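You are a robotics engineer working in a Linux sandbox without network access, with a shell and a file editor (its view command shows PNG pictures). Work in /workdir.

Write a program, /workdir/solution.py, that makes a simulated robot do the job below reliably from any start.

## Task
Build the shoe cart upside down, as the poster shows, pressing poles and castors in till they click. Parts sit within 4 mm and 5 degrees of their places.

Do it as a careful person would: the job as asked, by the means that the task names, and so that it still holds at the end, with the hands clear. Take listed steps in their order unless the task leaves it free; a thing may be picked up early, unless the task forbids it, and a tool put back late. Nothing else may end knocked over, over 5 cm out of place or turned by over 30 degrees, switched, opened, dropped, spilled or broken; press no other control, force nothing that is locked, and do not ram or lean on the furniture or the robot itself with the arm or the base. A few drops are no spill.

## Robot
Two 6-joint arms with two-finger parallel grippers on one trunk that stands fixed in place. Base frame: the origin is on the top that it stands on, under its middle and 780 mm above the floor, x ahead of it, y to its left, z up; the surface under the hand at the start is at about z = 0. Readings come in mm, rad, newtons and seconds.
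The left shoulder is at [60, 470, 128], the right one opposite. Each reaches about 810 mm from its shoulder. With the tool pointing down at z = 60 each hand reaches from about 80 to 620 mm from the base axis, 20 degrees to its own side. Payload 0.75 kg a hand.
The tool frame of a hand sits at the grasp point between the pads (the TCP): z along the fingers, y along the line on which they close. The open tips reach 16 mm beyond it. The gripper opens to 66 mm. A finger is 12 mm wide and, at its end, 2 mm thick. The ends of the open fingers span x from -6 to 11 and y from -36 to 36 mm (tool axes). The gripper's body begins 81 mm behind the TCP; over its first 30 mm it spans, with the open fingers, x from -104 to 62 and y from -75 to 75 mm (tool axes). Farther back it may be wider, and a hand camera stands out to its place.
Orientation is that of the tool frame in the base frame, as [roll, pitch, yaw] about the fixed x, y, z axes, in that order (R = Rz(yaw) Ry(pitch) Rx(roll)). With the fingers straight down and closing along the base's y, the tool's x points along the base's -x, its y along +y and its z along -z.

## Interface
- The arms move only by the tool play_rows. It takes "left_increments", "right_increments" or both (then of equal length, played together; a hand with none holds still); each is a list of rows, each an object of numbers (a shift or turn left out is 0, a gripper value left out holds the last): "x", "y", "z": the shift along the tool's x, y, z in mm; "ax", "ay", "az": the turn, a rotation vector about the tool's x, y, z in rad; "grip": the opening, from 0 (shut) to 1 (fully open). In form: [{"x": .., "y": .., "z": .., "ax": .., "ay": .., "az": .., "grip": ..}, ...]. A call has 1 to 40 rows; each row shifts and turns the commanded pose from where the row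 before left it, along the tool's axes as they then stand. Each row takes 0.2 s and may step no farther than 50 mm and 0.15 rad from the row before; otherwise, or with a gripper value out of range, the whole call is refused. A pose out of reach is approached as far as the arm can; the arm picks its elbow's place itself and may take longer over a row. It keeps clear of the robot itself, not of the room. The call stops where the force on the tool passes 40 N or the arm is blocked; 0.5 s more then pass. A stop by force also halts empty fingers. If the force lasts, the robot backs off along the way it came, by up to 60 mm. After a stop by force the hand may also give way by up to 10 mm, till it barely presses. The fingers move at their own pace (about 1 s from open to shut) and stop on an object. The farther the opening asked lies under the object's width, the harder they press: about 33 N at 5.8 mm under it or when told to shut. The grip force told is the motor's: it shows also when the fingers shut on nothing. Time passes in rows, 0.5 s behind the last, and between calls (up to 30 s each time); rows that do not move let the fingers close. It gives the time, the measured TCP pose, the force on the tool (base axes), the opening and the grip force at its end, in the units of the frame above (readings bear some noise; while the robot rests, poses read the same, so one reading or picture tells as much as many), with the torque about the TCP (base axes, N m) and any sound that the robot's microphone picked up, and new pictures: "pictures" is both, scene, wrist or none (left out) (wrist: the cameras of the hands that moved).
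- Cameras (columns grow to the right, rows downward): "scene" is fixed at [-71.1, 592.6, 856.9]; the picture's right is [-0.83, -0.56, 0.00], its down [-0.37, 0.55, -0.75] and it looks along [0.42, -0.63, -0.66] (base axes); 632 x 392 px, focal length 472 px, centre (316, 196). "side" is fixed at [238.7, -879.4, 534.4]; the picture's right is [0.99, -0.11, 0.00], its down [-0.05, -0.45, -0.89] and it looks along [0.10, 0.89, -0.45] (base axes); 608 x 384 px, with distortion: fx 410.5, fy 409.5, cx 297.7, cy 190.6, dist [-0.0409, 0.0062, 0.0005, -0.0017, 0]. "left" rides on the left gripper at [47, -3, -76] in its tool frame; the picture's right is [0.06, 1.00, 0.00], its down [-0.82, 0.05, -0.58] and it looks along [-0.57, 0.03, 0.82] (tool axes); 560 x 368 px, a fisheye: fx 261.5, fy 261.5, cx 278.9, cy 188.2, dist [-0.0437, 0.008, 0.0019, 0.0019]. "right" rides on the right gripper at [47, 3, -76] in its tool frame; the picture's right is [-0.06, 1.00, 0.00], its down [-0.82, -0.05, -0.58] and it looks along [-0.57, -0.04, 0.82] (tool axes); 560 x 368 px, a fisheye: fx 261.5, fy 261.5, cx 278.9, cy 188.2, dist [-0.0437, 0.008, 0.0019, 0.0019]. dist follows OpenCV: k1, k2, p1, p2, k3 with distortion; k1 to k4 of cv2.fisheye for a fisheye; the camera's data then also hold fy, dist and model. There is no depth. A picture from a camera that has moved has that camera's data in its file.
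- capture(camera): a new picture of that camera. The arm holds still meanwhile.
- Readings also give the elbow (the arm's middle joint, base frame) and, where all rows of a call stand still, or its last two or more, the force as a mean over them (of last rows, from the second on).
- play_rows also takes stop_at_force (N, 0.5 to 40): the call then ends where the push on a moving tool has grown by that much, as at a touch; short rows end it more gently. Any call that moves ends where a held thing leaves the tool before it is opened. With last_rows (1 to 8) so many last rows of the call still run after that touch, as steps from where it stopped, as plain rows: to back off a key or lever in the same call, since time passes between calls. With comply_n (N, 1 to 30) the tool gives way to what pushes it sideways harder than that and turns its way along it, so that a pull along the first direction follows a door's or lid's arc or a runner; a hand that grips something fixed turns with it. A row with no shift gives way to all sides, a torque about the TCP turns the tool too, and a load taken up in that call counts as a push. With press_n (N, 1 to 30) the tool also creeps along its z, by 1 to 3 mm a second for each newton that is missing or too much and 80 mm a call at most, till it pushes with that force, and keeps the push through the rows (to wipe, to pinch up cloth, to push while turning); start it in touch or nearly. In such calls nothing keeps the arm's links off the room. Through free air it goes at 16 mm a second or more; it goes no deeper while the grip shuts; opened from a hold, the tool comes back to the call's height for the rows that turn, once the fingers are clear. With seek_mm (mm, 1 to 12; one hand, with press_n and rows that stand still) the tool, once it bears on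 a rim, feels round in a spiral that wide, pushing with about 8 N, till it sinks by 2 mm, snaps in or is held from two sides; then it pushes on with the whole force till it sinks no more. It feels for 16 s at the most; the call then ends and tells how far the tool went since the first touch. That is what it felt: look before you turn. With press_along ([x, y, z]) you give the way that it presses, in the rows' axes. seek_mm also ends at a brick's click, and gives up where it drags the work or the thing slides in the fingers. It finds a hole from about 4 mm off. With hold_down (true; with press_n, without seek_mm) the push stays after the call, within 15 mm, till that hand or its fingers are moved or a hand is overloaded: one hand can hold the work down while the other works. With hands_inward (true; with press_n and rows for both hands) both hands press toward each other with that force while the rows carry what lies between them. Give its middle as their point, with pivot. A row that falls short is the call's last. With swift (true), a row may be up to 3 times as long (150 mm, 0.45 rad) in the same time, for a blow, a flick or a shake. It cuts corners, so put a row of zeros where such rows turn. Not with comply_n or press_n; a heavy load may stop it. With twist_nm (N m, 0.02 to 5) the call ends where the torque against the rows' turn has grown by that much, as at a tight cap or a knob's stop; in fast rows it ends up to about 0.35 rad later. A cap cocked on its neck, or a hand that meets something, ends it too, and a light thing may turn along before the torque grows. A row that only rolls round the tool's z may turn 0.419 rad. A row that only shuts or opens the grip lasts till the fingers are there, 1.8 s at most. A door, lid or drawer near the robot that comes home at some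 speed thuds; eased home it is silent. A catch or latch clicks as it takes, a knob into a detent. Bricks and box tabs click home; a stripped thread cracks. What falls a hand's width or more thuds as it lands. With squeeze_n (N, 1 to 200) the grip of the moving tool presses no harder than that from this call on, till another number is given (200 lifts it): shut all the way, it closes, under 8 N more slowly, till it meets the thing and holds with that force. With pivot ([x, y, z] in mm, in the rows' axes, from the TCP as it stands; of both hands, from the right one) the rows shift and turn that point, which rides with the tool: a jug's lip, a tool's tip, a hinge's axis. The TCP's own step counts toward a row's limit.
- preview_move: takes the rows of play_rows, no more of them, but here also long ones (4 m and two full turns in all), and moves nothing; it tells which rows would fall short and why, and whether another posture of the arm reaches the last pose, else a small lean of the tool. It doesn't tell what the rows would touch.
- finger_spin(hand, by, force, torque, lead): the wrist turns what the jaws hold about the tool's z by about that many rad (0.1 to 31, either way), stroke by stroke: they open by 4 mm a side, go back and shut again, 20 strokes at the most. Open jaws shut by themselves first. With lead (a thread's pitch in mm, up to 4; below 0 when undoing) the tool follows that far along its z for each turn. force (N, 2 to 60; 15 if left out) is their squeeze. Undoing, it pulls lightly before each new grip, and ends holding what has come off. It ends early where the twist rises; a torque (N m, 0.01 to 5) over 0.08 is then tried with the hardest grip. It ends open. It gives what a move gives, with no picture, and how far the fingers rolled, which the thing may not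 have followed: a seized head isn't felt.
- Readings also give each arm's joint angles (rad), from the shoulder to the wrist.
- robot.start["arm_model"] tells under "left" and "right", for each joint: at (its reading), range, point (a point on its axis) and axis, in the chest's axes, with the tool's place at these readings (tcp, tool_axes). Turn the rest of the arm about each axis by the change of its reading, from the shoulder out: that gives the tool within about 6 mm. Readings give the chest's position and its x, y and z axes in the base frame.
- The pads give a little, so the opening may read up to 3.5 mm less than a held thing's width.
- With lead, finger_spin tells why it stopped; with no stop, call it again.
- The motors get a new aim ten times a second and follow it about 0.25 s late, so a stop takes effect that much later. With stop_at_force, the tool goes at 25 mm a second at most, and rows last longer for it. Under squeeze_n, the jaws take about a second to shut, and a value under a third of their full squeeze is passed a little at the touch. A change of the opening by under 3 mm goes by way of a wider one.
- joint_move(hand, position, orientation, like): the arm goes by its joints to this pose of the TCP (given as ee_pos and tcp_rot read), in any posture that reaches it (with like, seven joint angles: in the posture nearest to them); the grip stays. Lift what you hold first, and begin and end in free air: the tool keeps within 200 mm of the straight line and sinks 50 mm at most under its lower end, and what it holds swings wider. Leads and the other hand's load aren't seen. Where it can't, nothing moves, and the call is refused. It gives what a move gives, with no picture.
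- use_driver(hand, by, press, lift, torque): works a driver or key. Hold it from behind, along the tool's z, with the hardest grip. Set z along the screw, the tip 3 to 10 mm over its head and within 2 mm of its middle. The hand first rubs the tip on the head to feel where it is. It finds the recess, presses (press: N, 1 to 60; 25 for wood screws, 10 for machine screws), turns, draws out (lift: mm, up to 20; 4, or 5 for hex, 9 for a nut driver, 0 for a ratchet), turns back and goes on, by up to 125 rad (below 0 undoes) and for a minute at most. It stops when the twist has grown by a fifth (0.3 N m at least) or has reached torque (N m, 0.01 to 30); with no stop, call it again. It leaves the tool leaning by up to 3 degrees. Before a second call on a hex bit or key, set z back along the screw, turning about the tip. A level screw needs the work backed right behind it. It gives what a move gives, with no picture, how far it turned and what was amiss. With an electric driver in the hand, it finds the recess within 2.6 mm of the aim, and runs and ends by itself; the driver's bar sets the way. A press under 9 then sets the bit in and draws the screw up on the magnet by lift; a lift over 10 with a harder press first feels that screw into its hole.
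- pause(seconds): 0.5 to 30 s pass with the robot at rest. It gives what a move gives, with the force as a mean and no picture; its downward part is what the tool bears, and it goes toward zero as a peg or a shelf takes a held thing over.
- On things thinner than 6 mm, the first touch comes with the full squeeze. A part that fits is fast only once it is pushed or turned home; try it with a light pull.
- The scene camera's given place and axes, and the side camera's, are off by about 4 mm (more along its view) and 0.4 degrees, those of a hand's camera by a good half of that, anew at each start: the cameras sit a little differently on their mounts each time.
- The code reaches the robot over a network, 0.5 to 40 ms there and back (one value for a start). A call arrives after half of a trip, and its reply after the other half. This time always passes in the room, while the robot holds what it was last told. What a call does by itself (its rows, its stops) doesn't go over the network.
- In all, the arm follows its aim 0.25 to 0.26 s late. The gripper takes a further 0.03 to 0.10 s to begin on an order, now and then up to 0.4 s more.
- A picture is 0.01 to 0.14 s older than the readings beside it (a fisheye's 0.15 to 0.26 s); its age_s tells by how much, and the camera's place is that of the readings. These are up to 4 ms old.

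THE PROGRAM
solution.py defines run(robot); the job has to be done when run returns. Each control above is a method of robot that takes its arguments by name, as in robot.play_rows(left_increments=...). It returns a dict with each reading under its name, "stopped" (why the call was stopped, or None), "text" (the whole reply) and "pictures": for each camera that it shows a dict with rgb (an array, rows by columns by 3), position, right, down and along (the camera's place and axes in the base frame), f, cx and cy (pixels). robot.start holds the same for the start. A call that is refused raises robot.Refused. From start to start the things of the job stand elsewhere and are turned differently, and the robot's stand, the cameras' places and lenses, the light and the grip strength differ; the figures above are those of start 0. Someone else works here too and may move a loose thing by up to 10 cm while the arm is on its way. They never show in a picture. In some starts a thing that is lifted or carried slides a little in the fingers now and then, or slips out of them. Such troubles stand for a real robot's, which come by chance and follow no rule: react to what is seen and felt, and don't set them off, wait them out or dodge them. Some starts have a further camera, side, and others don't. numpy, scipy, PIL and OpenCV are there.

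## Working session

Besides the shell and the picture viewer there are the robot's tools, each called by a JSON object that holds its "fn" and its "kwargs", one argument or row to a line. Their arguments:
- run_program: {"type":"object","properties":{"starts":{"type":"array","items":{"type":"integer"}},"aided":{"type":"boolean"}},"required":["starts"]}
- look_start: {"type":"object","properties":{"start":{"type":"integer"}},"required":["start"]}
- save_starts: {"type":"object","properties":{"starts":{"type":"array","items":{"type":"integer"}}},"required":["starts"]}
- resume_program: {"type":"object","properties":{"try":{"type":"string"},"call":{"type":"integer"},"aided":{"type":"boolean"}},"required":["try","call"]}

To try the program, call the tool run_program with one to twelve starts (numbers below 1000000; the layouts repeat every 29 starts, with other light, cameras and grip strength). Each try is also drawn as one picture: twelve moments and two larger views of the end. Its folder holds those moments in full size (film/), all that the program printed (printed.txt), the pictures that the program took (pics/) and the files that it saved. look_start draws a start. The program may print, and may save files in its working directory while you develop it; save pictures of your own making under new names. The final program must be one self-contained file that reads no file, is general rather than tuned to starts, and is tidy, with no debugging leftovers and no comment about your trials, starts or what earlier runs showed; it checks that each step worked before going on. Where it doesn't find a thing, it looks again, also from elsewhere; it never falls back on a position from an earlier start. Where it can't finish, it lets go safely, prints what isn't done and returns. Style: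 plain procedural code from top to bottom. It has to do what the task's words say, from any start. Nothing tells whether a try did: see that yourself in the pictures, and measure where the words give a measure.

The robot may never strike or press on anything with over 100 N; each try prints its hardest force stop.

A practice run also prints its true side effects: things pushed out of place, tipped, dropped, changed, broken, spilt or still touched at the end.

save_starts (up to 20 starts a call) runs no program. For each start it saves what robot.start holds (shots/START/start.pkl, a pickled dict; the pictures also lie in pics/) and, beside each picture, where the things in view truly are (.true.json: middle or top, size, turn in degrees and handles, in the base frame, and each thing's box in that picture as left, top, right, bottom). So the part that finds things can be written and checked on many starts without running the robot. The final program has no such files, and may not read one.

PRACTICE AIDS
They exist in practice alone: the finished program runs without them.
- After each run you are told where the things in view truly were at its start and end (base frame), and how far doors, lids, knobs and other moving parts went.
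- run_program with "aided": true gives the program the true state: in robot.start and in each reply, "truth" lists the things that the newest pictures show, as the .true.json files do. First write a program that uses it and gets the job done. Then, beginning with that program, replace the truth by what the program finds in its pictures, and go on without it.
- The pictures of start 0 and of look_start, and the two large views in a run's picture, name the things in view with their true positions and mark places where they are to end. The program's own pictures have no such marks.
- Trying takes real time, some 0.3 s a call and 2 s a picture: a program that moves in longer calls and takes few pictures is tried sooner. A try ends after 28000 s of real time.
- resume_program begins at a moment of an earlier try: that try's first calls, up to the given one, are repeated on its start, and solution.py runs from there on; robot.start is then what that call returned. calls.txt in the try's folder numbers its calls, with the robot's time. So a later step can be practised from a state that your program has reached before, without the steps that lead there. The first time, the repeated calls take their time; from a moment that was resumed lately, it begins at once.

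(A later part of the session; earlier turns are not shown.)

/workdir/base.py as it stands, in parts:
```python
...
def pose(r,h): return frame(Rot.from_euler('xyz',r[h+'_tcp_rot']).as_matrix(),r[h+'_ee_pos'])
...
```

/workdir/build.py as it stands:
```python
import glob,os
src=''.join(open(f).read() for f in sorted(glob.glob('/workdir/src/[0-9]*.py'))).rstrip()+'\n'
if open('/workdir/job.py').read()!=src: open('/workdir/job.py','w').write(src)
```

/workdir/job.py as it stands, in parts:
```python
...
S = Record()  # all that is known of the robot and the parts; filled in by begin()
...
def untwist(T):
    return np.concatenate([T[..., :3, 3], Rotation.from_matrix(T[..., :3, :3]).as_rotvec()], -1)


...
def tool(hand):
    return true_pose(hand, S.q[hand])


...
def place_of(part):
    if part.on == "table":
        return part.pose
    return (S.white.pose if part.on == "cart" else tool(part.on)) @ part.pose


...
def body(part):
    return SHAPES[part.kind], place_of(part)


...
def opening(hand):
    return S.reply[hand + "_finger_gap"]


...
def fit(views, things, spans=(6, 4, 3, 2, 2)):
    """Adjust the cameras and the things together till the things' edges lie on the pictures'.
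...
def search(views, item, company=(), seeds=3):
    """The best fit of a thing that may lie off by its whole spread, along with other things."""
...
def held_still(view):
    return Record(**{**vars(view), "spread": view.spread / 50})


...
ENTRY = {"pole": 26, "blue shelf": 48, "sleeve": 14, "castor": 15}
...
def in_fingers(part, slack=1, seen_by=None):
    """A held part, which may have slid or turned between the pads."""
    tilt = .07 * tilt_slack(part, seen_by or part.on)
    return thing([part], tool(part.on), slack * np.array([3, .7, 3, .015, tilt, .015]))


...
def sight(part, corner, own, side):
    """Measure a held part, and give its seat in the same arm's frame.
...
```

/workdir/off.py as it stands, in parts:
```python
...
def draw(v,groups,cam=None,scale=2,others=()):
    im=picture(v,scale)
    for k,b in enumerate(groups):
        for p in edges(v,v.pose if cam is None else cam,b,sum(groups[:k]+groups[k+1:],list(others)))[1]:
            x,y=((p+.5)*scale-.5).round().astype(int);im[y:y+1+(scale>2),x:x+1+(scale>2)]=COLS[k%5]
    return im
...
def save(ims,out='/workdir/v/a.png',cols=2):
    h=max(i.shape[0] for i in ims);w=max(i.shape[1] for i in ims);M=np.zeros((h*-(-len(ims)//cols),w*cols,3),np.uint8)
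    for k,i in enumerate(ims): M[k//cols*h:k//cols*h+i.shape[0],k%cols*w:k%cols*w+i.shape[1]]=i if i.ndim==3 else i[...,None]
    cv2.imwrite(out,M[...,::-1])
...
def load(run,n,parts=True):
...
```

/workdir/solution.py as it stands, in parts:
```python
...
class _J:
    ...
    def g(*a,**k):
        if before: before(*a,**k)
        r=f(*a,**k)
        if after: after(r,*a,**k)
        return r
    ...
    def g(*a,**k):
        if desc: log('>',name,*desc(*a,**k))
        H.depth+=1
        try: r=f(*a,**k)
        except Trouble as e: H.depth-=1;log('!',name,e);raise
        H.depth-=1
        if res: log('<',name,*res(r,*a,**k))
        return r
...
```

View /workdir/runs/036_start52/film.png

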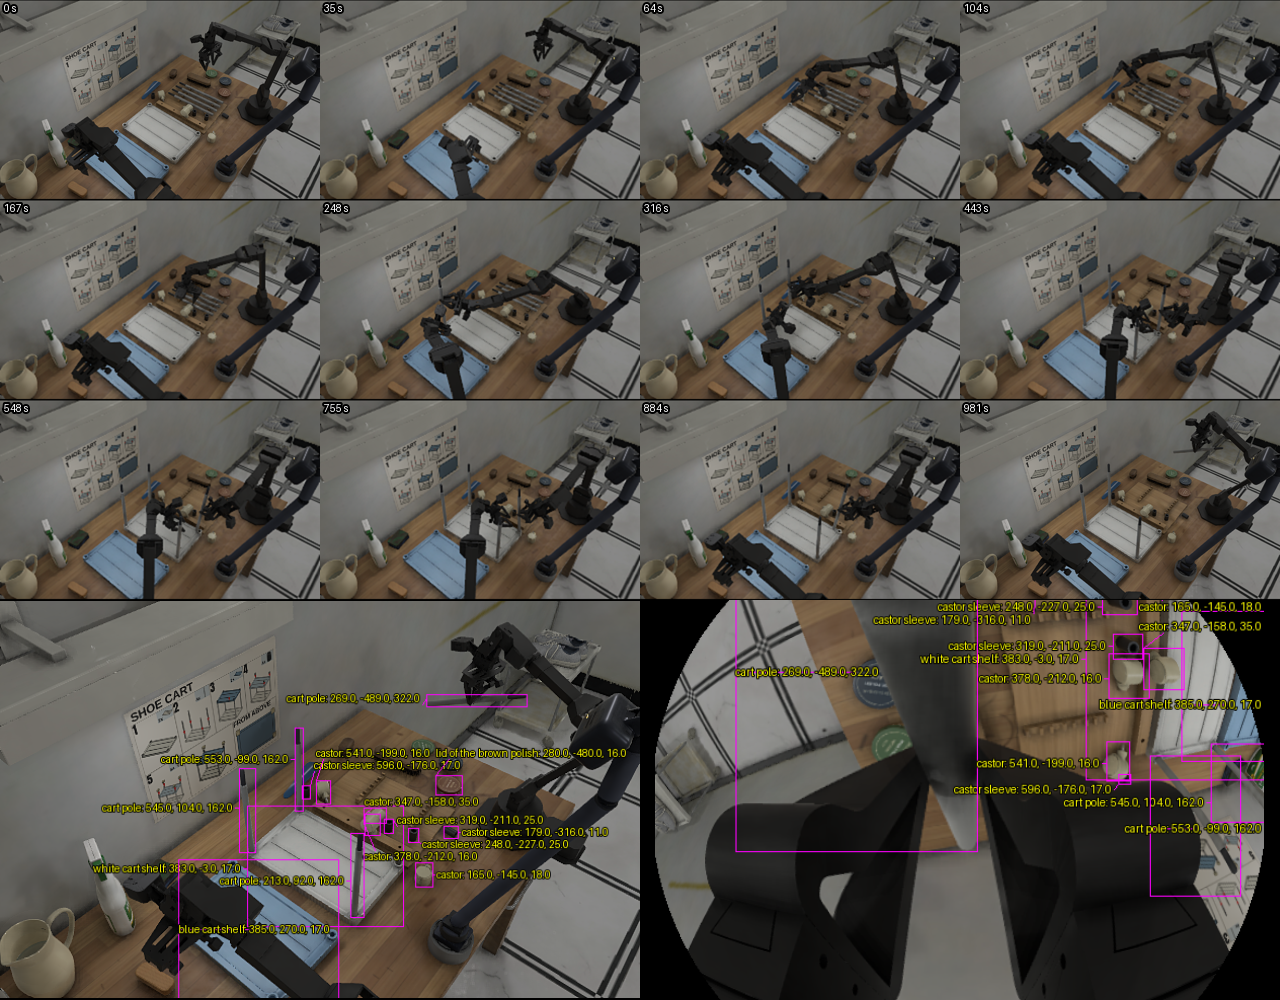

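```bash
cd /workdir; cat t50.py; echo ------; cat t91.py; echo -----; cat mont.py | head -20; ls runs/036_start52/pics | head -8; ls runs/036_start52 | head -20
```

```text
import sys,pickle,numpy as np,cv2
run=sys.argv[1];ims=[]
for n in sys.argv[2:]:
    d=pickle.load(open(f'runs/{run}/views/{int(n):03d}.pkl','rb'));im=np.ascontiguousarray(d['lens']['rgb'][:368,:560]).copy()
    cv2.putText(im,f"{n} {d['camera']} c{d['call']}",(5,18),0,.6,(255,255,0),2);ims.append(im)
while len(ims)%3: ims.append(0*ims[0])
cv2.imwrite('v/a.png',np.vstack([np.hstack(ims[i:i+3]) for i in range(0,len(ims),3)])[...,::-1])
------
from off import *
import sys
ims=[]
for n in sys.argv[2:]:
    v=load(sys.argv[1],int(n));ps=[p for p in S.parts if p.was in OTHER]
    ims.append(label(draw(v,[[body(p)] for p in ps],scale=1),n+v.camera))
save(ims,cols=3)
-----
import sys
from PIL import Image, ImageDraw
import numpy as np
def mont(files,out,cols=2,scale=1.0,crop=None,gamma=0.7):
    ims=[]
    for f in files:
        im=Image.open(f).convert('RGB')
        if crop: im=im.crop(crop)
        a=(np.asarray(im)/255.)**gamma
        im=Image.fromarray((a*255).astype('uint8'))
        im=im.resize((int(im.width*scale),int(im.height*scale)),Image.BICUBIC)
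        ImageDraw.Draw(im).text((3,3),f.split('/')[-1],fill=(255,255,0))
        ims.append(im)
    w=max(i.width for i in ims);h=max(i.height for i in ims)
    M=Image.new('RGB',(w*cols,h*((len(ims)+cols-1)//cols)))
    for i,im in enumerate(ims): M.paste(im,((i%cols)*w,(i//cols)*h))
    M.save(out)
if __name__=='__main__':
    import argparse
    p=argparse.ArgumentParser();p.add_argument('files',nargs='+');p.add_argument('-o',default='v/a.png');p.add_argument('-c',type=int,default=2);p.add_argument('-s',type=float,default=1);p.add_argument('--crop',default=None);p.add_argument('-g',type=float,default=0.7)
000_left.json
000_left.png
000_right.json
000_right.png
000_scene.json
000_scene.png
000_side.json
000_side.png
calls.txt
film
film.png
out.txt
pics
printed.txt
solution.py
state_132.pkl
state_170.pkl
state_206.pkl
views
watchdog.txt
```

```bash
cd /workdir; cat src/60_vision.py
```

```text
# ---------------------------------------------------------------- pictures

def project(lens, points):
    """Pixels of points that are given in the camera's frame."""
    x, y, z = np.moveaxis(points, -1, 0)
    k = lens.get("dist")
    if lens.get("model") == "fisheye":
        radius = np.hypot(x, y) + 1e-9
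        angle = np.arctan2(radius, z)
        scale = angle * np.polyval([*k[::-1], 1], angle * angle) / radius
        u, v = x * scale, y * scale
    else:
        u, v = (np.clip(a / np.maximum(z, 1), -1.3, 1.3) for a in (x, y))
        if k is not None:
            square = u * u + v * v
            scale = np.polyval([k[4], k[1], k[0], 1], square)
            u, v = (u * scale + 2 * k[2] * u * v + k[3] * (square + 2 * u * u),
                    v * scale + 2 * k[3] * u * v + k[2] * (square + 2 * v * v))
    return np.stack([lens["cx"] + lens["f"] * u, lens["cy"] + lens.get("fy", lens["f"]) * v], -1)


def sample(image, pixels):
    """The image's values between its pixels; 0 outside it."""
    flat = pixels.reshape(-1, 2).astype(np.float32)
    table = np.pad(flat, ((0, 512 - len(flat) % 512), (0, 0))).reshape(-1, 512, 2)
    values = cv2.remap(image, table, None, cv2.INTER_LINEAR).reshape((-1,) + image.shape[2:])
    return values[:len(flat)].reshape(pixels.shape[:-1] + image.shape[2:])


def blur(image, sigma):
    return cv2.GaussianBlur(image, (0, 0), sigma)


def camera_pose(picture):
    u, _, v = np.linalg.svd(np.array([picture[k] for k in ("right", "down", "along")]).T)
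    return frame(u @ v, picture["position"])


def silhouette(lens, solids, T, grow):
    """Where solids at the camera-frame pose T lie in the picture."""
    mask = np.zeros(lens["rgb"].shape[:2], np.uint8)
    share = np.linspace(0, 1, 5)[:, None, None]
    for solid in solids:
        points = solid.edges[:, 0] * share + solid.edges[:, 1] * (1 - share)
        pixels = project(lens, apply(T, points.reshape(-1, 3)))
        cv2.fillConvexPoly(mask, cv2.convexHull(pixels.round().astype(np.int32)), 1)
    return cv2.dilate(mask, cv2.getStructuringElement(cv2.MORPH_ELLIPSE, (2 * grow + 1,) * 2)) > 0


def free_area(hand, gap, tips_free=False):
    """The part of a hand camera's picture that shows neither its fingers nor the lens's rim."""
    lens, area = S.lenses[hand], np.zeros(S.lenses[hand]["rgb"].shape[:2], np.float32)
    rows, columns = np.indices(area.shape)
    area[3:-3, 3:-3] = (np.hypot(columns - lens["cx"], rows - lens["cy"]) <= 272)[3:-3, 3:-3]
    fingers = finger_shape(round(gap)).solids[2 * tips_free:]
    return area * ~silhouette(lens, fingers, inv(S.mount[hand]), 12 if tips_free else 4)


def share_in_view(hand, gap, points):
    """How plainly the hand's camera sees points that are given in its frame, on the average."""
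    return sample(blur(free_area(hand, gap), 6), project(S.lenses[hand], points)).mean(-1)


def make_view(camera, picture, tips_free=False):
    """A picture made ready for fitting, with the camera's pose and the arms that may hide things."""
    rgb = blur(picture["rgb"].astype(np.float32), .7)
    red, green, blue = np.moveaxis(rgb, -1, 0)
    hues = blur(np.dstack([2 * (red - blue), 3 * green - 1.5 * (red + blue)]), .7)
    view = Record(camera=camera, lens=picture, features=np.dstack([rgb.mean(2), hues]),
                  tints=np.log(rgb + 8) @ np.float32([[1 / 3, 1, -.5], [1 / 3, 0, 1], [1 / 3, -1, -.5]]),
                  level=blur(rgb.mean(2), 4) + 25, fields={}, usable=np.zeros(red.shape, np.float32),
                  pose=camera_pose(picture), spread=np.array([4, 4, 6, .007, .007, .007]),
                  arms=[b for hand in OTHER if hand != camera for b in arm_bodies(hand)])
    view.usable[3:-3, 3:-3] = 1
    if camera in OTHER:
        view.q, view.pose = S.q[camera].copy(), tool(camera) @ S.mount[camera]
        view.spread = np.array([2, 2, 2, .008, .008, .008])
        view.usable = free_area(camera, opening(camera), tips_free)
    dx, dy = (cv2.Sobel(view.features, -1, *d) / 8 / view.level[..., None] for d in ((1, 0), (0, 1)))
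    xx, xy, yy = (blur((a * b).sum(2), 1.2) * view.usable for a, b in ((dx, dx), (dx, dy), (dy, dy)))
    view.grain = np.dstack([xx - yy, 2 * xy]) / (xx + yy + .03 ** 2)[..., None]
    return view


def take(*cameras):
    """New views, taken once the arms have come to rest."""
    call("pause", seconds=.5)
    return [make_view(c, call("capture", camera=c)["pictures"][c]) for c in cameras]


def likeness(view, colour):
    """How much each pixel has the colour, from 0 to 1."""
    if colour not in view.fields:
        tints = np.maximum(view.tints - S.white_tint[view.camera], [DARKEST, -9, -9])
        view.fields[colour] = np.exp(-.3 * np.float32(((tints - colour[0]) / colour[1]) ** 2).sum(2) ** 1.5)
    return view.fields[colour]


def edge_field(view, colour, softness):
    """For each pixel the grain of the picture's edges, and the way in which the colour ends."""
    if (colour, softness) not in view.fields:
        like = blur(likeness(view, colour), 1.2)
        fall = np.dstack([-.35 * cv2.Sobel(like, -1, *d) * view.usable for d in ((1, 0), (0, 1))])
        view.fields[colour, softness] = blur(np.dstack([view.grain, fall]), softness)
    return view.fields[colour, softness]


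# ---------------------------------------------------------------- fitting shapes to edges

def hidden(bodies, eye, points):
    """Which of the points have one of the bodies between them and the eye."""
    result = np.zeros(len(points), bool)
    length = norm(points - eye, axis=1)
    rays = (points - eye) / length[:, None]
    for form, T in bodies:
        origin, local = (eye - T[:3, 3]) @ T[:3, :3], rays @ T[:3, :3]
        for solid in form.solids:
            middle = solid.middle - origin
            near = np.flatnonzero(middle @ middle - (local @ middle) ** 2 < solid.radius ** 2)
            if len(near):
                slope = local[near] @ solid.planes[:, :3].T + 1e-9
                depth = -(solid.planes[:, :3] @ origin + solid.planes[:, 3] + .15) / slope
                enter = np.where(slope < 0, depth, 0).max(1)
                leave = np.where(slope > 0, depth, np.inf).min(1)
                result[near] |= (enter < leave) & (enter < length[near] - 1)
    return result


def contour(form, eye):
    """Points on the shape's edges that face the eye, and the steps along them, anticlockwise."""
    pieces = [form.lines[(unit(eye - form.lines[:, 0]) * form.lines[:, 2]).sum(1) > .12, :2]]
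    for solid in form.solids:
        one, two = (((eye - solid.edges[:, 0]) * solid.edges[:, k]).sum(1) > 0 for k in (2, 3))
        ends = solid.edges[(one != two) | (one & two & solid.crease), :2]
        inward = (np.cross(ends[:, 1] - ends[:, 0], eye - ends[:, 0]) * (solid.middle - ends[:, 0])).sum(1)
        pieces.append(np.where(inward[:, None, None] < 0, ends, ends[:, ::-1]))
    a, b = np.vstack(pieces).transpose(1, 0, 2)
    count = np.maximum(1, np.round(norm(b - a, axis=1) / form.step)).astype(int)
    k = np.repeat(np.arange(len(a)), count)
    along = ((b - a) / count[:, None])[k]
    return a[k] + along * (np.arange(len(k)) - (np.cumsum(count) - count)[k] + .5)[:, None], along


def edges(view, camera, bodies, others):
    """The bodies' edge points that the camera sees: in space, in the picture, normals, weights."""
    eye, points, along = camera[:3, 3], [], []
    for form, T in bodies:
        p, a = contour(form, (eye - T[:3, 3]) @ T[:3, :3])
        points.append(apply(T, p))
        along.append(a @ T[:3, :3].T)
    points, along = np.vstack(points), np.vstack(along)
    local = apply(inv(camera), points)
    pixels = project(view.lens, local)
    tangent = (project(view.lens, local + .02 * along @ camera[:3, :3]) - pixels) * 50
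    seen = (sample(view.usable, pixels) > .9) & (local[:, 2] > 5) & (norm(tangent, axis=1) > .2)
    seen[seen] = ~hidden(bodies + others + view.arms, eye, points[seen])
    return (points[seen], pixels[seen], unit(tangent[seen])[:, ::-1] * [-1, 1],
            np.minimum(norm(tangent[seen], axis=1) / 4, 1))


def nearest_edge(view, pixels, normals, span):
    """How far along each normal the picture has an edge, and how clear that is."""
    offsets = steps(-span - 1.5, span + 1.5, .5)
    line = pixels[:, None] + normals[:, None] * offsets[:, None]
    side = normals[:, None, ::-1] * [1, -1]
    values = sum(sample(view.features, line + k * side) for k in (-1, 0, 1)) / 3
    slope = norm(values[:, 4:] - values[:, :-4], axis=2) / 2
    slope *= (sample(view.usable, line[:, 2:-2]) > .9) / (sample(view.level, pixels)[:, None] + 1e-3)
    before, here, after, offsets = slope[:, :-2], slope[:, 1:-1], slope[:, 2:], offsets[3:-3]
    peak = (here >= before) & (here > after) & (here > .012)
    best = (peak * here / (here + .08) * np.exp(-1.4 * (offsets / span) ** 2)).argmax(1)
    a, b, c, found = (m[np.arange(len(best)), best] for m in (before, here, after, peak))
    offset = offsets[best] + .25 * (a - c) / np.minimum(a - 2 * b + c, -1e-6)
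    return found * offset, found * b / (b + .04)


def thing(parts, pivot, spread, pose=None):
    """Parts that move as one in a fit, about the pivot and by about the spread along its axes."""
    move = np.eye(4) if pose is None else pose @ inv(place_of(parts[0]))
    return Record(parts=parts, pose=pivot, spread=np.array(spread, float),
                  bodies=[(SHAPES[p.kind], inv(pivot) @ move @ place_of(p)) for p in parts])


def placed(item, pose):
    return [(form, pose @ T) for form, T in item.bodies]


def bystanders(things):
    """The bodies that are not being fitted, but may hide those that are."""
    fitted = {id(part) for item in things for part in item.parts}
    return [body(part) for part in S.parts if id(part) not in fitted]


def fit(views, things, spans=(6, 4, 3, 2, 2)):
    """Adjust the cameras and the things together till the things' edges lie on the pictures'.

    Gives the cameras' and the things' new poses, each first part's pose, how much of each thing's
    outline was found (and, by view, found and expected) and the covariance of the adjustments.
    """
    items, n, others = views + things, len(views), bystanders(things)
    spread = np.array([item.spread for item in items])
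    x, prior = np.zeros(spread.size), np.eye(spread.size)
    poses, tally = np.array([item.pose for item in items]), np.zeros((n, len(things), 2))
    for span in spans:
        rows, bodies = [], [placed(item, T) for item, T in zip(things, poses[n:])]
        for i, j in np.ndindex(n, len(things)):
            view, rest_of = views[i], sum(bodies[:j] + bodies[j + 1:], others)
            points, pixels, normals, weight = edges(view, poses[i], bodies[j], rest_of)
            offset, clear = nearest_edge(view, pixels, normals, span)
            tally[i, j] = weight @ (clear * np.exp(-offset ** 2 / 2)), weight.sum()
            local = apply(inv(poses[i]), points)
            nudged = project(view.lens, local[:, None] + .01 * np.eye(3)) - pixels[:, None]
            pull = (nudged * normals[:, None]).sum(2) * 100 @ poses[i, :3, :3].T
            slopes = np.zeros((len(points),) + spread.shape)
            for k, sign in ((i, -1), (n + j, 1)):
                moment = np.cross(points - poses[k, :3, 3], pull)
                slopes[:, k] = sign * np.c_[pull @ poses[k, :3, :3], moment @ poses[k, :3, :3]]
            rows.append(((slopes * spread).reshape(len(points), x.size), offset, weight * clear))
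        slopes, offset, weight = (np.concatenate(column) for column in zip(*rows))
        change = 0 * x
        for scale in np.maximum(span / np.array([1, 2, 3.5, 3.5]), .6):
            trust = weight / ((1 + ((offset - slopes @ change) / scale) ** 2) * (1 + span / 4)) ** 2
            information = slopes.T @ (slopes * trust[:, None]) + prior
            change = np.linalg.solve(information, slopes.T @ (trust * offset) - x)
        x, poses = x + change, poses @ twist(change.reshape(-1, 6) * spread)
    found, expected = tally.sum(0).T
    return Record(cameras=poses[:n], poses=poses[n:], tally=tally, effort=x @ x,
                  places=[T @ item.bodies[0][1] for item, T in zip(things, poses[n:])],
                  scores=found / (expected + 3),
                  covariance=inv(information) * np.outer(spread, spread))


def agreement(views, item, moves, softness=.1, count=100):
    """How well the thing's outline suits edges and colours after each of the given small moves."""
    total, weights = np.zeros(len(moves)), 3
    bodies, others = placed(item, item.pose), bystanders([item])
    for view, colour in product(views, {form.colour: None for form, _ in bodies}):
        own = [b for b in bodies if b[0].colour == colour]
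        points, _, normals, weight = edges(view, view.pose, own, bodies + others)
        some = slice(None, None, len(points) // count + 1)
        x, y = normals[some].T
        pixels = project(view.lens, apply(inv(view.pose) @ moves, points[some]))
        field = sample(edge_field(view, colour, softness), pixels)
        expected = np.c_[x * x - y * y, 2 * x * y, x, y] * weight[some, None] * some.step
        total += field.reshape(len(moves), -1) @ expected.ravel()
        weights += weight.sum()
    return total / weights


def about(pivot, offsets):
    """Moves by the given shifts and turns in the pivot's frame."""
    return pivot @ twist(offsets) @ inv(pivot)


def aligned(view, item, span):
    """The view with its hand turned at the wrist, by up to span, so that it best suits the thing."""
    turns = grid([0], [0], [0], *[steps(-span, span, .011)] * 2, steps(-span, span, .02))
    wrist = backed(view.pose @ inv(S.mount[view.camera]), HAND_LENGTH)
    moves = about(frame(view.pose[:3, :3], wrist[:3, 3]), turns[norm(turns, axis=1) <= span])
    best = moves[agreement([view], item, moves, 2.5).argmax()]
    return Record(**{**vars(view), "pose": inv(best) @ view.pose})


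def search(views, item, company=(), seeds=3):
    """The best fit of a thing that may lie off by its whole spread, along with other things."""
    offsets = np.zeros((1, 6))
    for scale, softness in ((1, 2.5), (.35, 1.2), (.12, .1)):
        parents = offsets[np.arange(1000) % len(offsets)]
        tries = np.vstack([offsets, parents + S.random.normal(size=(1000, 6)) * item.spread * scale])
        merit = agreement(views, item, about(item.pose, tries), softness)
        merit -= .002 * ((tries / item.spread) ** 2).sum(1)
        offsets = []
        while len(offsets) < 12 and merit.max() > -np.inf:
            offsets.append(tries[merit.argmax()])
            merit[norm((tries - offsets[-1]) / item.spread, axis=1) < scale + .2] = -np.inf
        offsets = np.array(offsets)
    starts = [item] + [Record(**{**vars(item), "pose": item.pose @ twist(x)}) for x in offsets[:seeds]]
    return max((fit(views, [start, *company]) for start in starts), key=lambda f: f.scores.sum())


# ---------------------------------------------------------------- choosing where to look from

def look_at(hand, point, distance, elevations=(50, 90), unlike=(), show=None, novelty=None, avoid=()):
    """Bring a hand's camera to where it sees the point, from another side than the given eyes
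    and clear of the bodies to avoid. Gives the view, or None."""
    n, draw = 5000, S.random.uniform
    show = point + grid(*[(-20, 20)] * 3) if show is None else show
    lengths = distance * draw(.85, 1.5, n)
    T = (at(point) @ rz(draw(-np.pi, np.pi, n)) @ ry(np.pi / 2 + draw(*elevations, n) * DEG)
         @ shift(z=-lengths) @ rz(draw(-np.pi, np.pi, n)) @ rx(draw(-12, 12, n) * DEG)
         @ ry(draw(12, 50, n) * DEG) @ at(-S.mount[hand][:3, 3]))
    q, possible = posture(hand, T)
    q, cameras, lengths = q[possible], T[possible] @ S.mount[hand], lengths[possible]
    eyes = cameras[:, :3, 3]
    cost = 2.5 * lengths / distance + .5 * strain(q) + sweep(q, S.q[hand]) / 900
    cost += 6 * (1 - share_in_view(hand, opening(hand), apply(inv(cameras), show)))
    cost += novelty(q) if novelty else 0
    for eye in unlike:
        cost += 3 * (unit(eyes - point) @ unit(eye - point)) ** 2
    best, blocks = [], obstacles(hand) + blocks_of(avoid)
    for some in np.array_split(cost.argsort(), 5):
        if len(best) < 25 and len(some):
            room = arm_clearance(hand, q[some], opening(hand), blocks, S.held[hand], True)
            best = [*best, *some[room > S.margin]][:25]
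    screens = FIXTURES + arm_bodies(OTHER[hand])
    screens += [body(p) for p in S.parts if norm(middle_of(p) - point) > 30]
    probes = point + 11 * np.vstack([np.eye(3)[:2], -np.eye(3)[:2], [0, 0, 0]])
    best.sort(key=lambda k: cost[k] + 3 * hidden(screens, eyes[k], probes).mean())
    for k in best[:3]:
        try:
            travel(hand, q[k])
            return take(hand)[0]
        except Trouble as trouble:
            print("looking from elsewhere:", trouble)
    return None
```

```bash
cd /workdir; python t50.py 036_start52 58 60 62 59 61 63 64 65 73; cat off.py
```

```text
"""offline helpers"""
import os;os.environ['OMP_NUM_THREADS']='1'
import build,job,pickle,json,glob,time,tab
from job import *
np.set_printoptions(suppress=True,linewidth=200,precision=2)
def fake(s):
    st=pickle.load(open(f'/workdir/shots/{s}/start.pkl','rb'))
    S.reply=st;S.q={h:read_joints(h) for h in OTHER};S.errors={h:0*ERROR_SPREAD for h in OTHER};S.parts=[];S.held={h:None for h in OTHER};S.rack=None
    S.random=np.random.default_rng(0);S.margin=16;S.white_tint={};S.lenses=st["pictures"];S.clutter_height=45
    S.mount={h:inv(frame(Rotation.from_euler('xyz',st[h+'_tcp_rot']).as_matrix(),st[h+'_ee_pos']))@camera_pose(st['pictures'][h]) for h in OTHER}
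    return st
def picture(v,scale=1,gamma=.7):
    im=((v.lens['rgb']/255.)**gamma*255).astype(np.uint8);return cv2.resize(im,None,fx=scale,fy=scale,interpolation=cv2.INTER_CUBIC)
COLS=[(255,0,0),(0,255,0),(255,0,255),(0,255,255),(255,255,0)]
def draw(v,groups,cam=None,scale=2,others=()):
    im=picture(v,scale)
    for k,b in enumerate(groups):
        for p in edges(v,v.pose if cam is None else cam,b,sum(groups[:k]+groups[k+1:],list(others)))[1]:
            x,y=((p+.5)*scale-.5).round().astype(int);im[y:y+1+(scale>2),x:x+1+(scale>2)]=COLS[k%5]
    return im
def crop(im,v,p,scale,half,cam=None,size=None):
    x,y=((project(v.lens,apply(inv(v.pose if cam is None else cam),[p])[0])+.5)*scale).astype(int);half=int(half*scale)
    x=int(np.clip(x,0,im.shape[1]));y=int(np.clip(y,0,im.shape[0]))
    im=np.pad(im,((half,half),(half,half),(0,0)))[y:y+2*half,x:x+2*half];return cv2.resize(im,(size,size),interpolation=cv2.INTER_AREA) if size else im
def save(ims,out='/workdir/v/a.png',cols=2):
    h=max(i.shape[0] for i in ims);w=max(i.shape[1] for i in ims);M=np.zeros((h*-(-len(ims)//cols),w*cols,3),np.uint8)
    for k,i in enumerate(ims): M[k//cols*h:k//cols*h+i.shape[0],k%cols*w:k%cols*w+i.shape[1]]=i if i.ndim==3 else i[...,None]
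    cv2.imwrite(out,M[...,::-1])
def label(im,t):
    im=np.ascontiguousarray(im);cv2.putText(im,str(t),(3,12),0,.42,(255,255,0),1,cv2.LINE_AA);return im
def load(run,n,parts=True):
    d=pickle.load(open(glob.glob(f'/workdir/runs/{run}/views/%03d.pkl'%n)[0],'rb'))
    S.q=d['q'];S.errors=d['errors'];S.mount=d['mount'];S.white_tint=d.get('white',{'left':np.array([5.18,-.01,.03]),'right':np.array([5.13,-.03,.03])});S.clutter_height=45;S.reply={h+'_finger_gap':d['gaps'][h] for h in OTHER}
    S.held={h:None for h in OTHER};S.random=getattr(S,'random',None) or np.random.default_rng(0);S.margin=18
    if parts:
        S.parts=[]
        for k,on,T in d['parts']: new_part(k,T).was=on
        if S.parts: S.white,S.blue=S.parts[:2]
    S.lenses={**pickle.load(open('/workdir/shots/0/start.pkl','rb'))['pictures'],d['camera']:d['lens']} if not hasattr(S,'lenses') else {**S.lenses,d['camera']:d['lens']}
    v=make_view(d['camera'],d['lens']);v.truth=d['truth'];v.n=n;return v
def room(wall=740,y=5): S.furniture,S.clutter=([moved(shift(wall,y),b) for b in bl] for bl in (FURNITURE,SIDE_CLUTTER))
room()
def state(path):
    d,c,v=pickle.load(open('/workdir/runs/'+path,'rb'));vars(S).update(d)
```

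View /workdir/v/a.png

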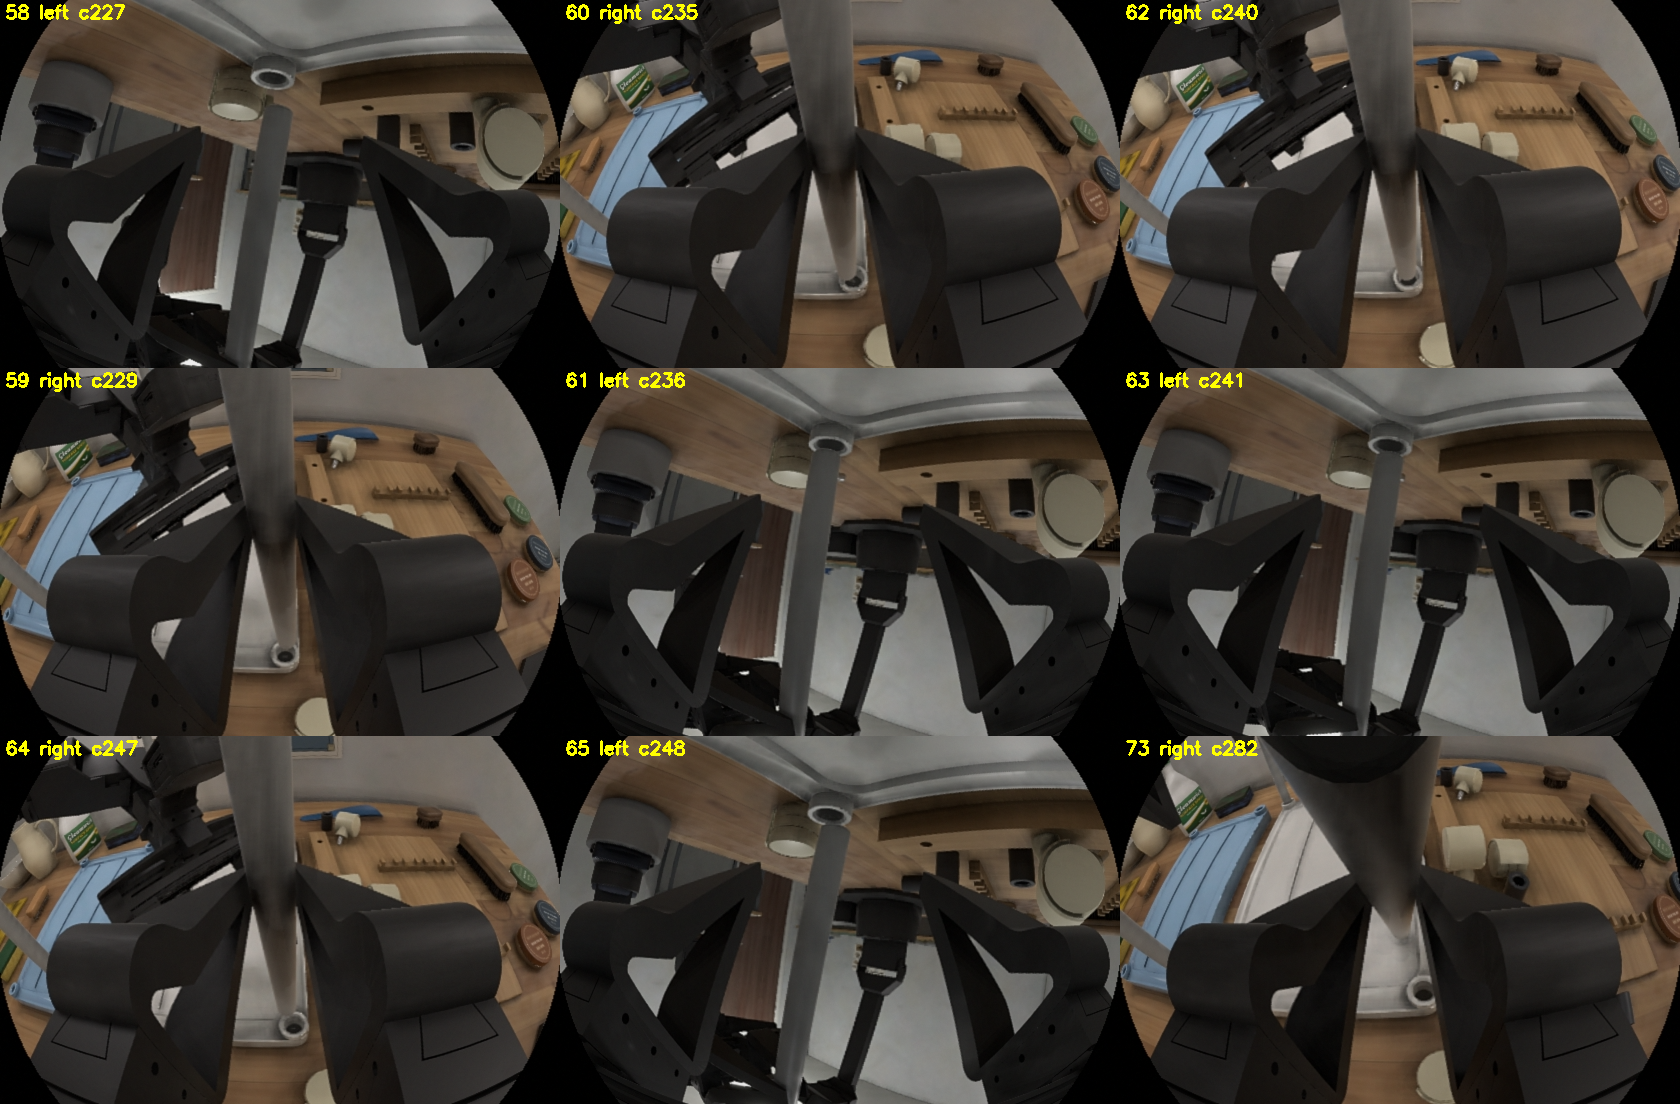

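```bash
cd /workdir; cat > t100.py <<'E'
from off import *
import sys,re
def sights(run):
    """(kind, hand, corner, own view, side view, line) for each sight of a run"""
    out=[];cur=None
    for l in open(f'runs/{run}/out.txt'):
        m=re.search(r'> insert (\w+) (\w+) (\d)',l)
        if m: cur=(m[1],m[2],int(m[3]));out.append([cur,[]])
        m=re.search(r'< sight v(\d+)',l)
        if m: out[-1][1].append(int(m[1]))
        if '< press' in l and out and cur and 'blue' not in l: out[-1][1].append('press '+l.split('height ')[1].split()[0])
        if '< insert' in l or '! insert' in l: cur=None
    return out
def setup(run,n,hand):
    a,b=load(run,n-1),load(run,n)
    own,side=(a,b) if a.camera==hand else (b,a)
    for p in S.parts:
        if p.was=='cart': p.on,p.pose='cart',inv(S.white.pose)@p.pose
    part=next(p for p in S.parts if p.was==hand)
    part.on,part.pose=hand,inv(tool(hand))@part.pose;S.held[hand]=part;part.grip=Record(width=opening(hand),pose=inv(part.pose),firm=True)
    return part,own,side
def err(A,B): return (untwist(inv(A)@B)*[1,1,1,57.3,57.3,57.3]).round(1)
if __name__=='__main__':
    run=sys.argv[1];ims=[]
    for n in map(int,sys.argv[4:]):
        part,own,side=setup(run,n,sys.argv[2]);P0=part.pose.copy()
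        b0=body(part)
        f=search([held_still(own)],in_fingers(part));g=fit([held_still(own)],[in_fingers(part,.1)])
        print(n,'own search',err(inv(P0),inv(inv(tool(part.on))@f.places[0])),f.scores,'tight',g.scores)
        ims.append(draw(own,[[b0]],scale=2)[100:,300:850]);ims.append(draw(own,[[(b0[0],f.places[0])]],scale=2)[100:,300:850]);ims.append(draw(side,[[b0],[body(S.white)]],scale=2)[:636,300:850])
        r=sight(part,int(sys.argv[3]),own,side)
        print('  off',(inv(r)@place_of(part))[:3,3]-[0,0,ENTRY[part.kind]],'pose change',err(inv(P0),inv(part.pose)))
    save(ims,cols=3)
E
python t100.py 036_start52 right 3 61 63
```

```text
61 own search [ 1.4  0.3 -2.5 -0.   0.2 -0.2] [0.62] tight [0.5]
  off [2.84 4.57 8.39] pose change [ 2.3  0.3 -2.8  0.3  0.1 -0.3]
63 own search [-0.4 -0.8  3.8  1.3  4.7  0.8] [0.63] tight [0.62]
  off [-8.64 -5.65 -9.86] pose change [-0.7 -0.8  4.   0.9  4.8  0.9]
```

View /workdir/v/a.png

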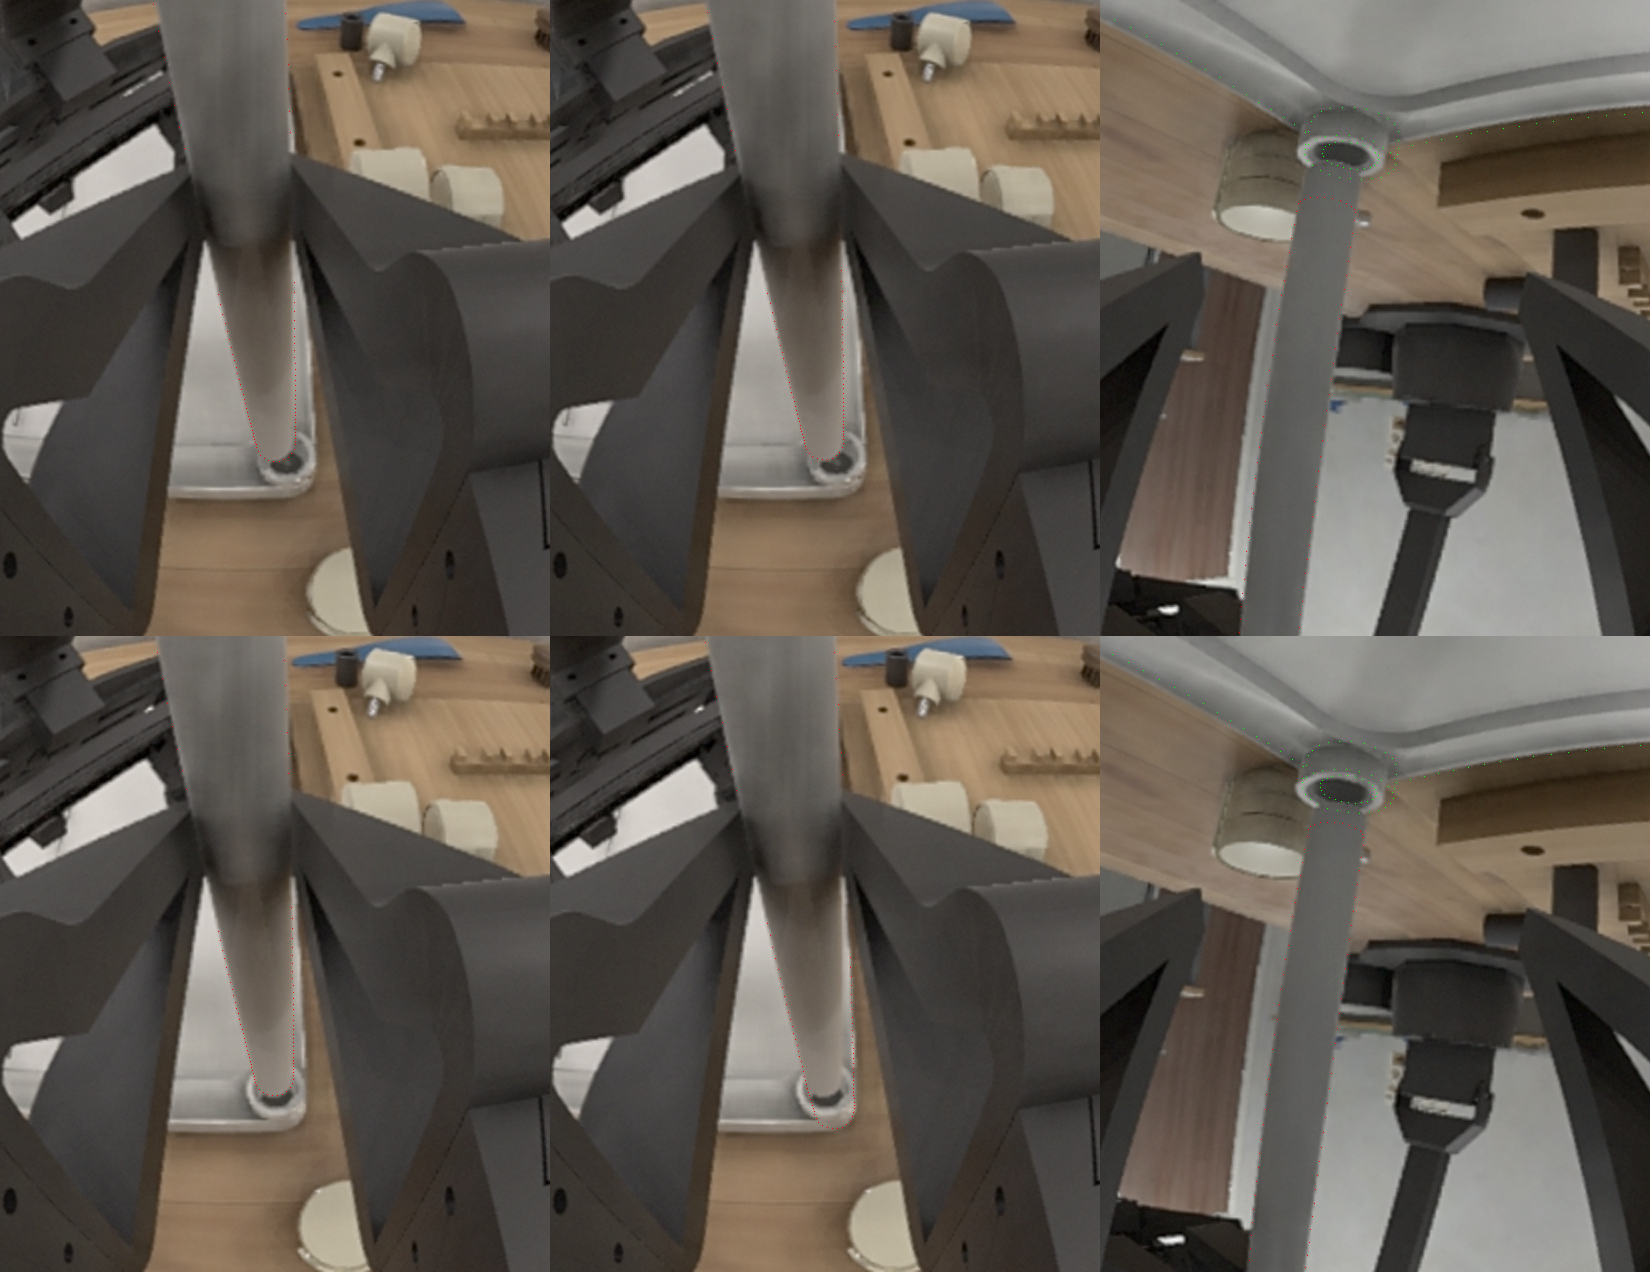

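```bash
cd /workdir; cat > t101.py <<'E'
from t100 import *
from multiprocessing import Pool
def one(run):
    res=[]
    for (kind,hand,corner),ns in sights(run):
        prev='first'
        for n in ns:
            if isinstance(n,str): prev='pressed';continue
            try: part,own,side=setup(run,n,hand)
            except Exception as e: continue
            v=[held_still(own)];it=in_fingers(part);P0=place_of(part)
            g=fit(v,[it]);f=search(v,it)
            d=lambda A:norm((A-P0)[:3,3])
            res.append((run,n,kind,prev,round(g.scores[0],2),round(d(g.places[0]),1),round(f.scores[0],2),round(d(f.places[0]),1),round(norm((f.places[0]-g.places[0])[:3,3]),1)))
            prev='hover'
    return res
runs=[r[5:] for r in sorted(glob.glob('runs/03[3-6]*'))]
with Pool(2) as p: R=sum(p.map(one,runs,1),[])
pickle.dump(R,open('jumps.pkl','wb'));print(len(R))
for r in R:
    if r[8]>3.5 or r[5]>6: print(*r)
E
time timeout 400 python t101.py
```

```text
726
033_start37 157 castor hover 0.38 0.7 0.48 4.3 4.5
033_start37 159 castor pressed 0.47 1.7 0.53 5.5 3.8
033_start42 70 pole hover 0.64 7.2 0.67 8.2 1.1
033_start42 74 pole pressed 0.4 3.3 0.62 7.1 5.5
033_start42 105 pole hover 0.6 1.5 0.61 4.3 3.7
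033_start42 109 pole pressed 0.52 8.7 0.61 10.6 2.1
033_start50 62 pole pressed 0.63 7.6 0.63 7.6 0.0
033_start50 72 pole hover 0.53 0.8 0.55 4.8 5.2
033_start50 76 pole pressed 0.47 1.2 0.5 9.9 9.7
033_start50 78 pole hover 0.48 3.8 0.64 28.6 32.3
033_start50 80 pole hover 0.4 1.6 0.62 37.6 39.2
033_start51 123 sleeve first 0.5 0.9 0.57 3.0 3.7
033_start54 50 pole hover 0.64 1.2 0.64 3.6 4.4
033_start62 57 pole pressed 0.64 6.6 0.64 6.6 0.0
033_start62 80 pole pressed 0.59 0.7 0.6 5.2 5.6
033_start62 100 pole first 0.59 0.8 0.6 5.2 4.4
034_start35 44 pole hover 0.66 0.9 0.67 5.9 5.8
034_start42 50 pole first 0.7 0.4 0.7 4.1 3.8
035_start38 67 pole first 0.61 0.5 0.63 10.8 11.0
035_start38 69 pole hover 0.47 1.1 0.55 18.0 19.1
035_start38 71 pole hover 0.5 2.8 0.51 21.2 23.9
035_start38 73 pole hover 0.56 3.1 0.61 11.8 8.8
035_start38 75 pole pressed 0.55 1.0 0.65 15.4 14.8
035_start38 113 sleeve first 0.5 0.3 0.59 3.3 3.6
035_start43 45 pole hover 0.74 1.4 0.74 6.0 5.4
035_start43 72 pole first 0.59 0.4 0.62 8.8 8.4
035_start43 74 pole hover 0.66 7.6 0.66 7.6 0.0
035_start43 76 pole hover 0.63 0.4 0.65 11.8 12.0
035_start43 78 pole hover 0.49 4.5 0.57 15.1 19.5
035_start43 80 pole pressed 0.44 2.1 0.57 17.0 14.9
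035_start43 82 pole hover 0.37 0.4 0.49 13.2 13.3
035_start43 84 pole hover 0.53 0.6 0.56 10.6 10.1
035_start43 86 pole hover 0.42 3.5 0.49 17.5 21.0
035_start43 88 pole pressed 0.49 3.0 0.51 16.9 19.7
035_start43 90 pole hover 0.36 0.5 0.49 12.6 12.8
035_start43 92 pole hover 0.44 1.0 0.65 29.7 30.7
035_start43 94 pole hover 0.59 2.3 0.62 8.8 6.6
035_start43 96 pole pressed 0.67 7.3 0.67 7.3 0.0
035_start43 169 castor hover 0.55 1.5 0.56 2.2 3.7
035_start44 43 pole first 0.48 2.5 0.6 9.9 7.7
035_start44 68 pole hover 0.43 3.6 0.44 16.3 12.7
035_start44 72 pole hover 0.46 0.1 0.61 14.6 14.7
035_start44 74 pole hover 0.52 2.8 0.52 12.4 9.6
035_start44 76 pole hover 0.52 3.5 0.53 14.1 10.6
035_start44 78 pole pressed 0.37 2.0 0.42 15.3 15.2
036_start45 37 pole first 0.71 0.6 0.72 6.1 5.9
036_start48 36 pole first 0.7 1.3 0.71 4.6 3.8
036_start48 50 pole pressed 0.58 2.8 0.67 4.4 6.0
036_start48 54 pole hover 0.61 1.8 0.63 2.4 4.0
036_start48 74 pole first 0.61 1.6 0.63 4.9 3.6
036_start49 44 pole first 0.74 0.7 0.74 4.3 3.9
036_start52 39 pole hover 0.71 1.9 0.72 3.9 4.4
036_start52 63 pole hover 0.63 0.5 0.63 15.5 15.7
036_start52 65 pole hover 0.52 0.7 0.55 12.1 11.4
036_start52 67 pole pressed 0.49 1.4 0.51 12.7 14.0
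036_start52 69 pole hover 0.26 3.6 0.52 32.2 28.9
036_start52 85 pole pressed 0.36 1.1 0.63 8.2 7.2
036_start52 87 pole hover 0.5 0.2 0.55 8.2 8.4
036_start52 91 pole pressed 0.5 2.0 0.52 7.8 5.9
036_start52 104 pole pressed 0.51 2.7 0.57 6.2 3.7
036_start52 106 pole hover 0.42 0.5 0.43 9.2 9.6
036_start52 116 pole pressed 0.52 3.5 0.54 10.3 7.1
036_start52 118 pole hover 0.53 2.7 0.54 7.8 5.2
036_start52 120 pole hover 0.53 0.5 0.57 7.3 7.0
036_start52 122 pole hover 0.51 1.0 0.52 5.3 6.2
036_start52 124 pole pressed 0.5 3.0 0.55 10.1 7.1
036_start53 63 pole hover 0.62 2.4 0.65 7.1 7.0
036_start57 35 pole first 0.72 2.0 0.72 6.9 6.0
036_start71 178 castor hover 0.38 0.3 0.4 4.6 4.9
036_start71 182 castor pressed 0.29 0.6 0.38 9.2 8.8
036_start71 184 castor hover 0.39 0.2 0.41 5.0 5.2
036_start71 209 castor first 0.44 0.7 0.46 5.0 4.6
real	1m0.518s
user	1m49.595s
sys	0m1.218s
```

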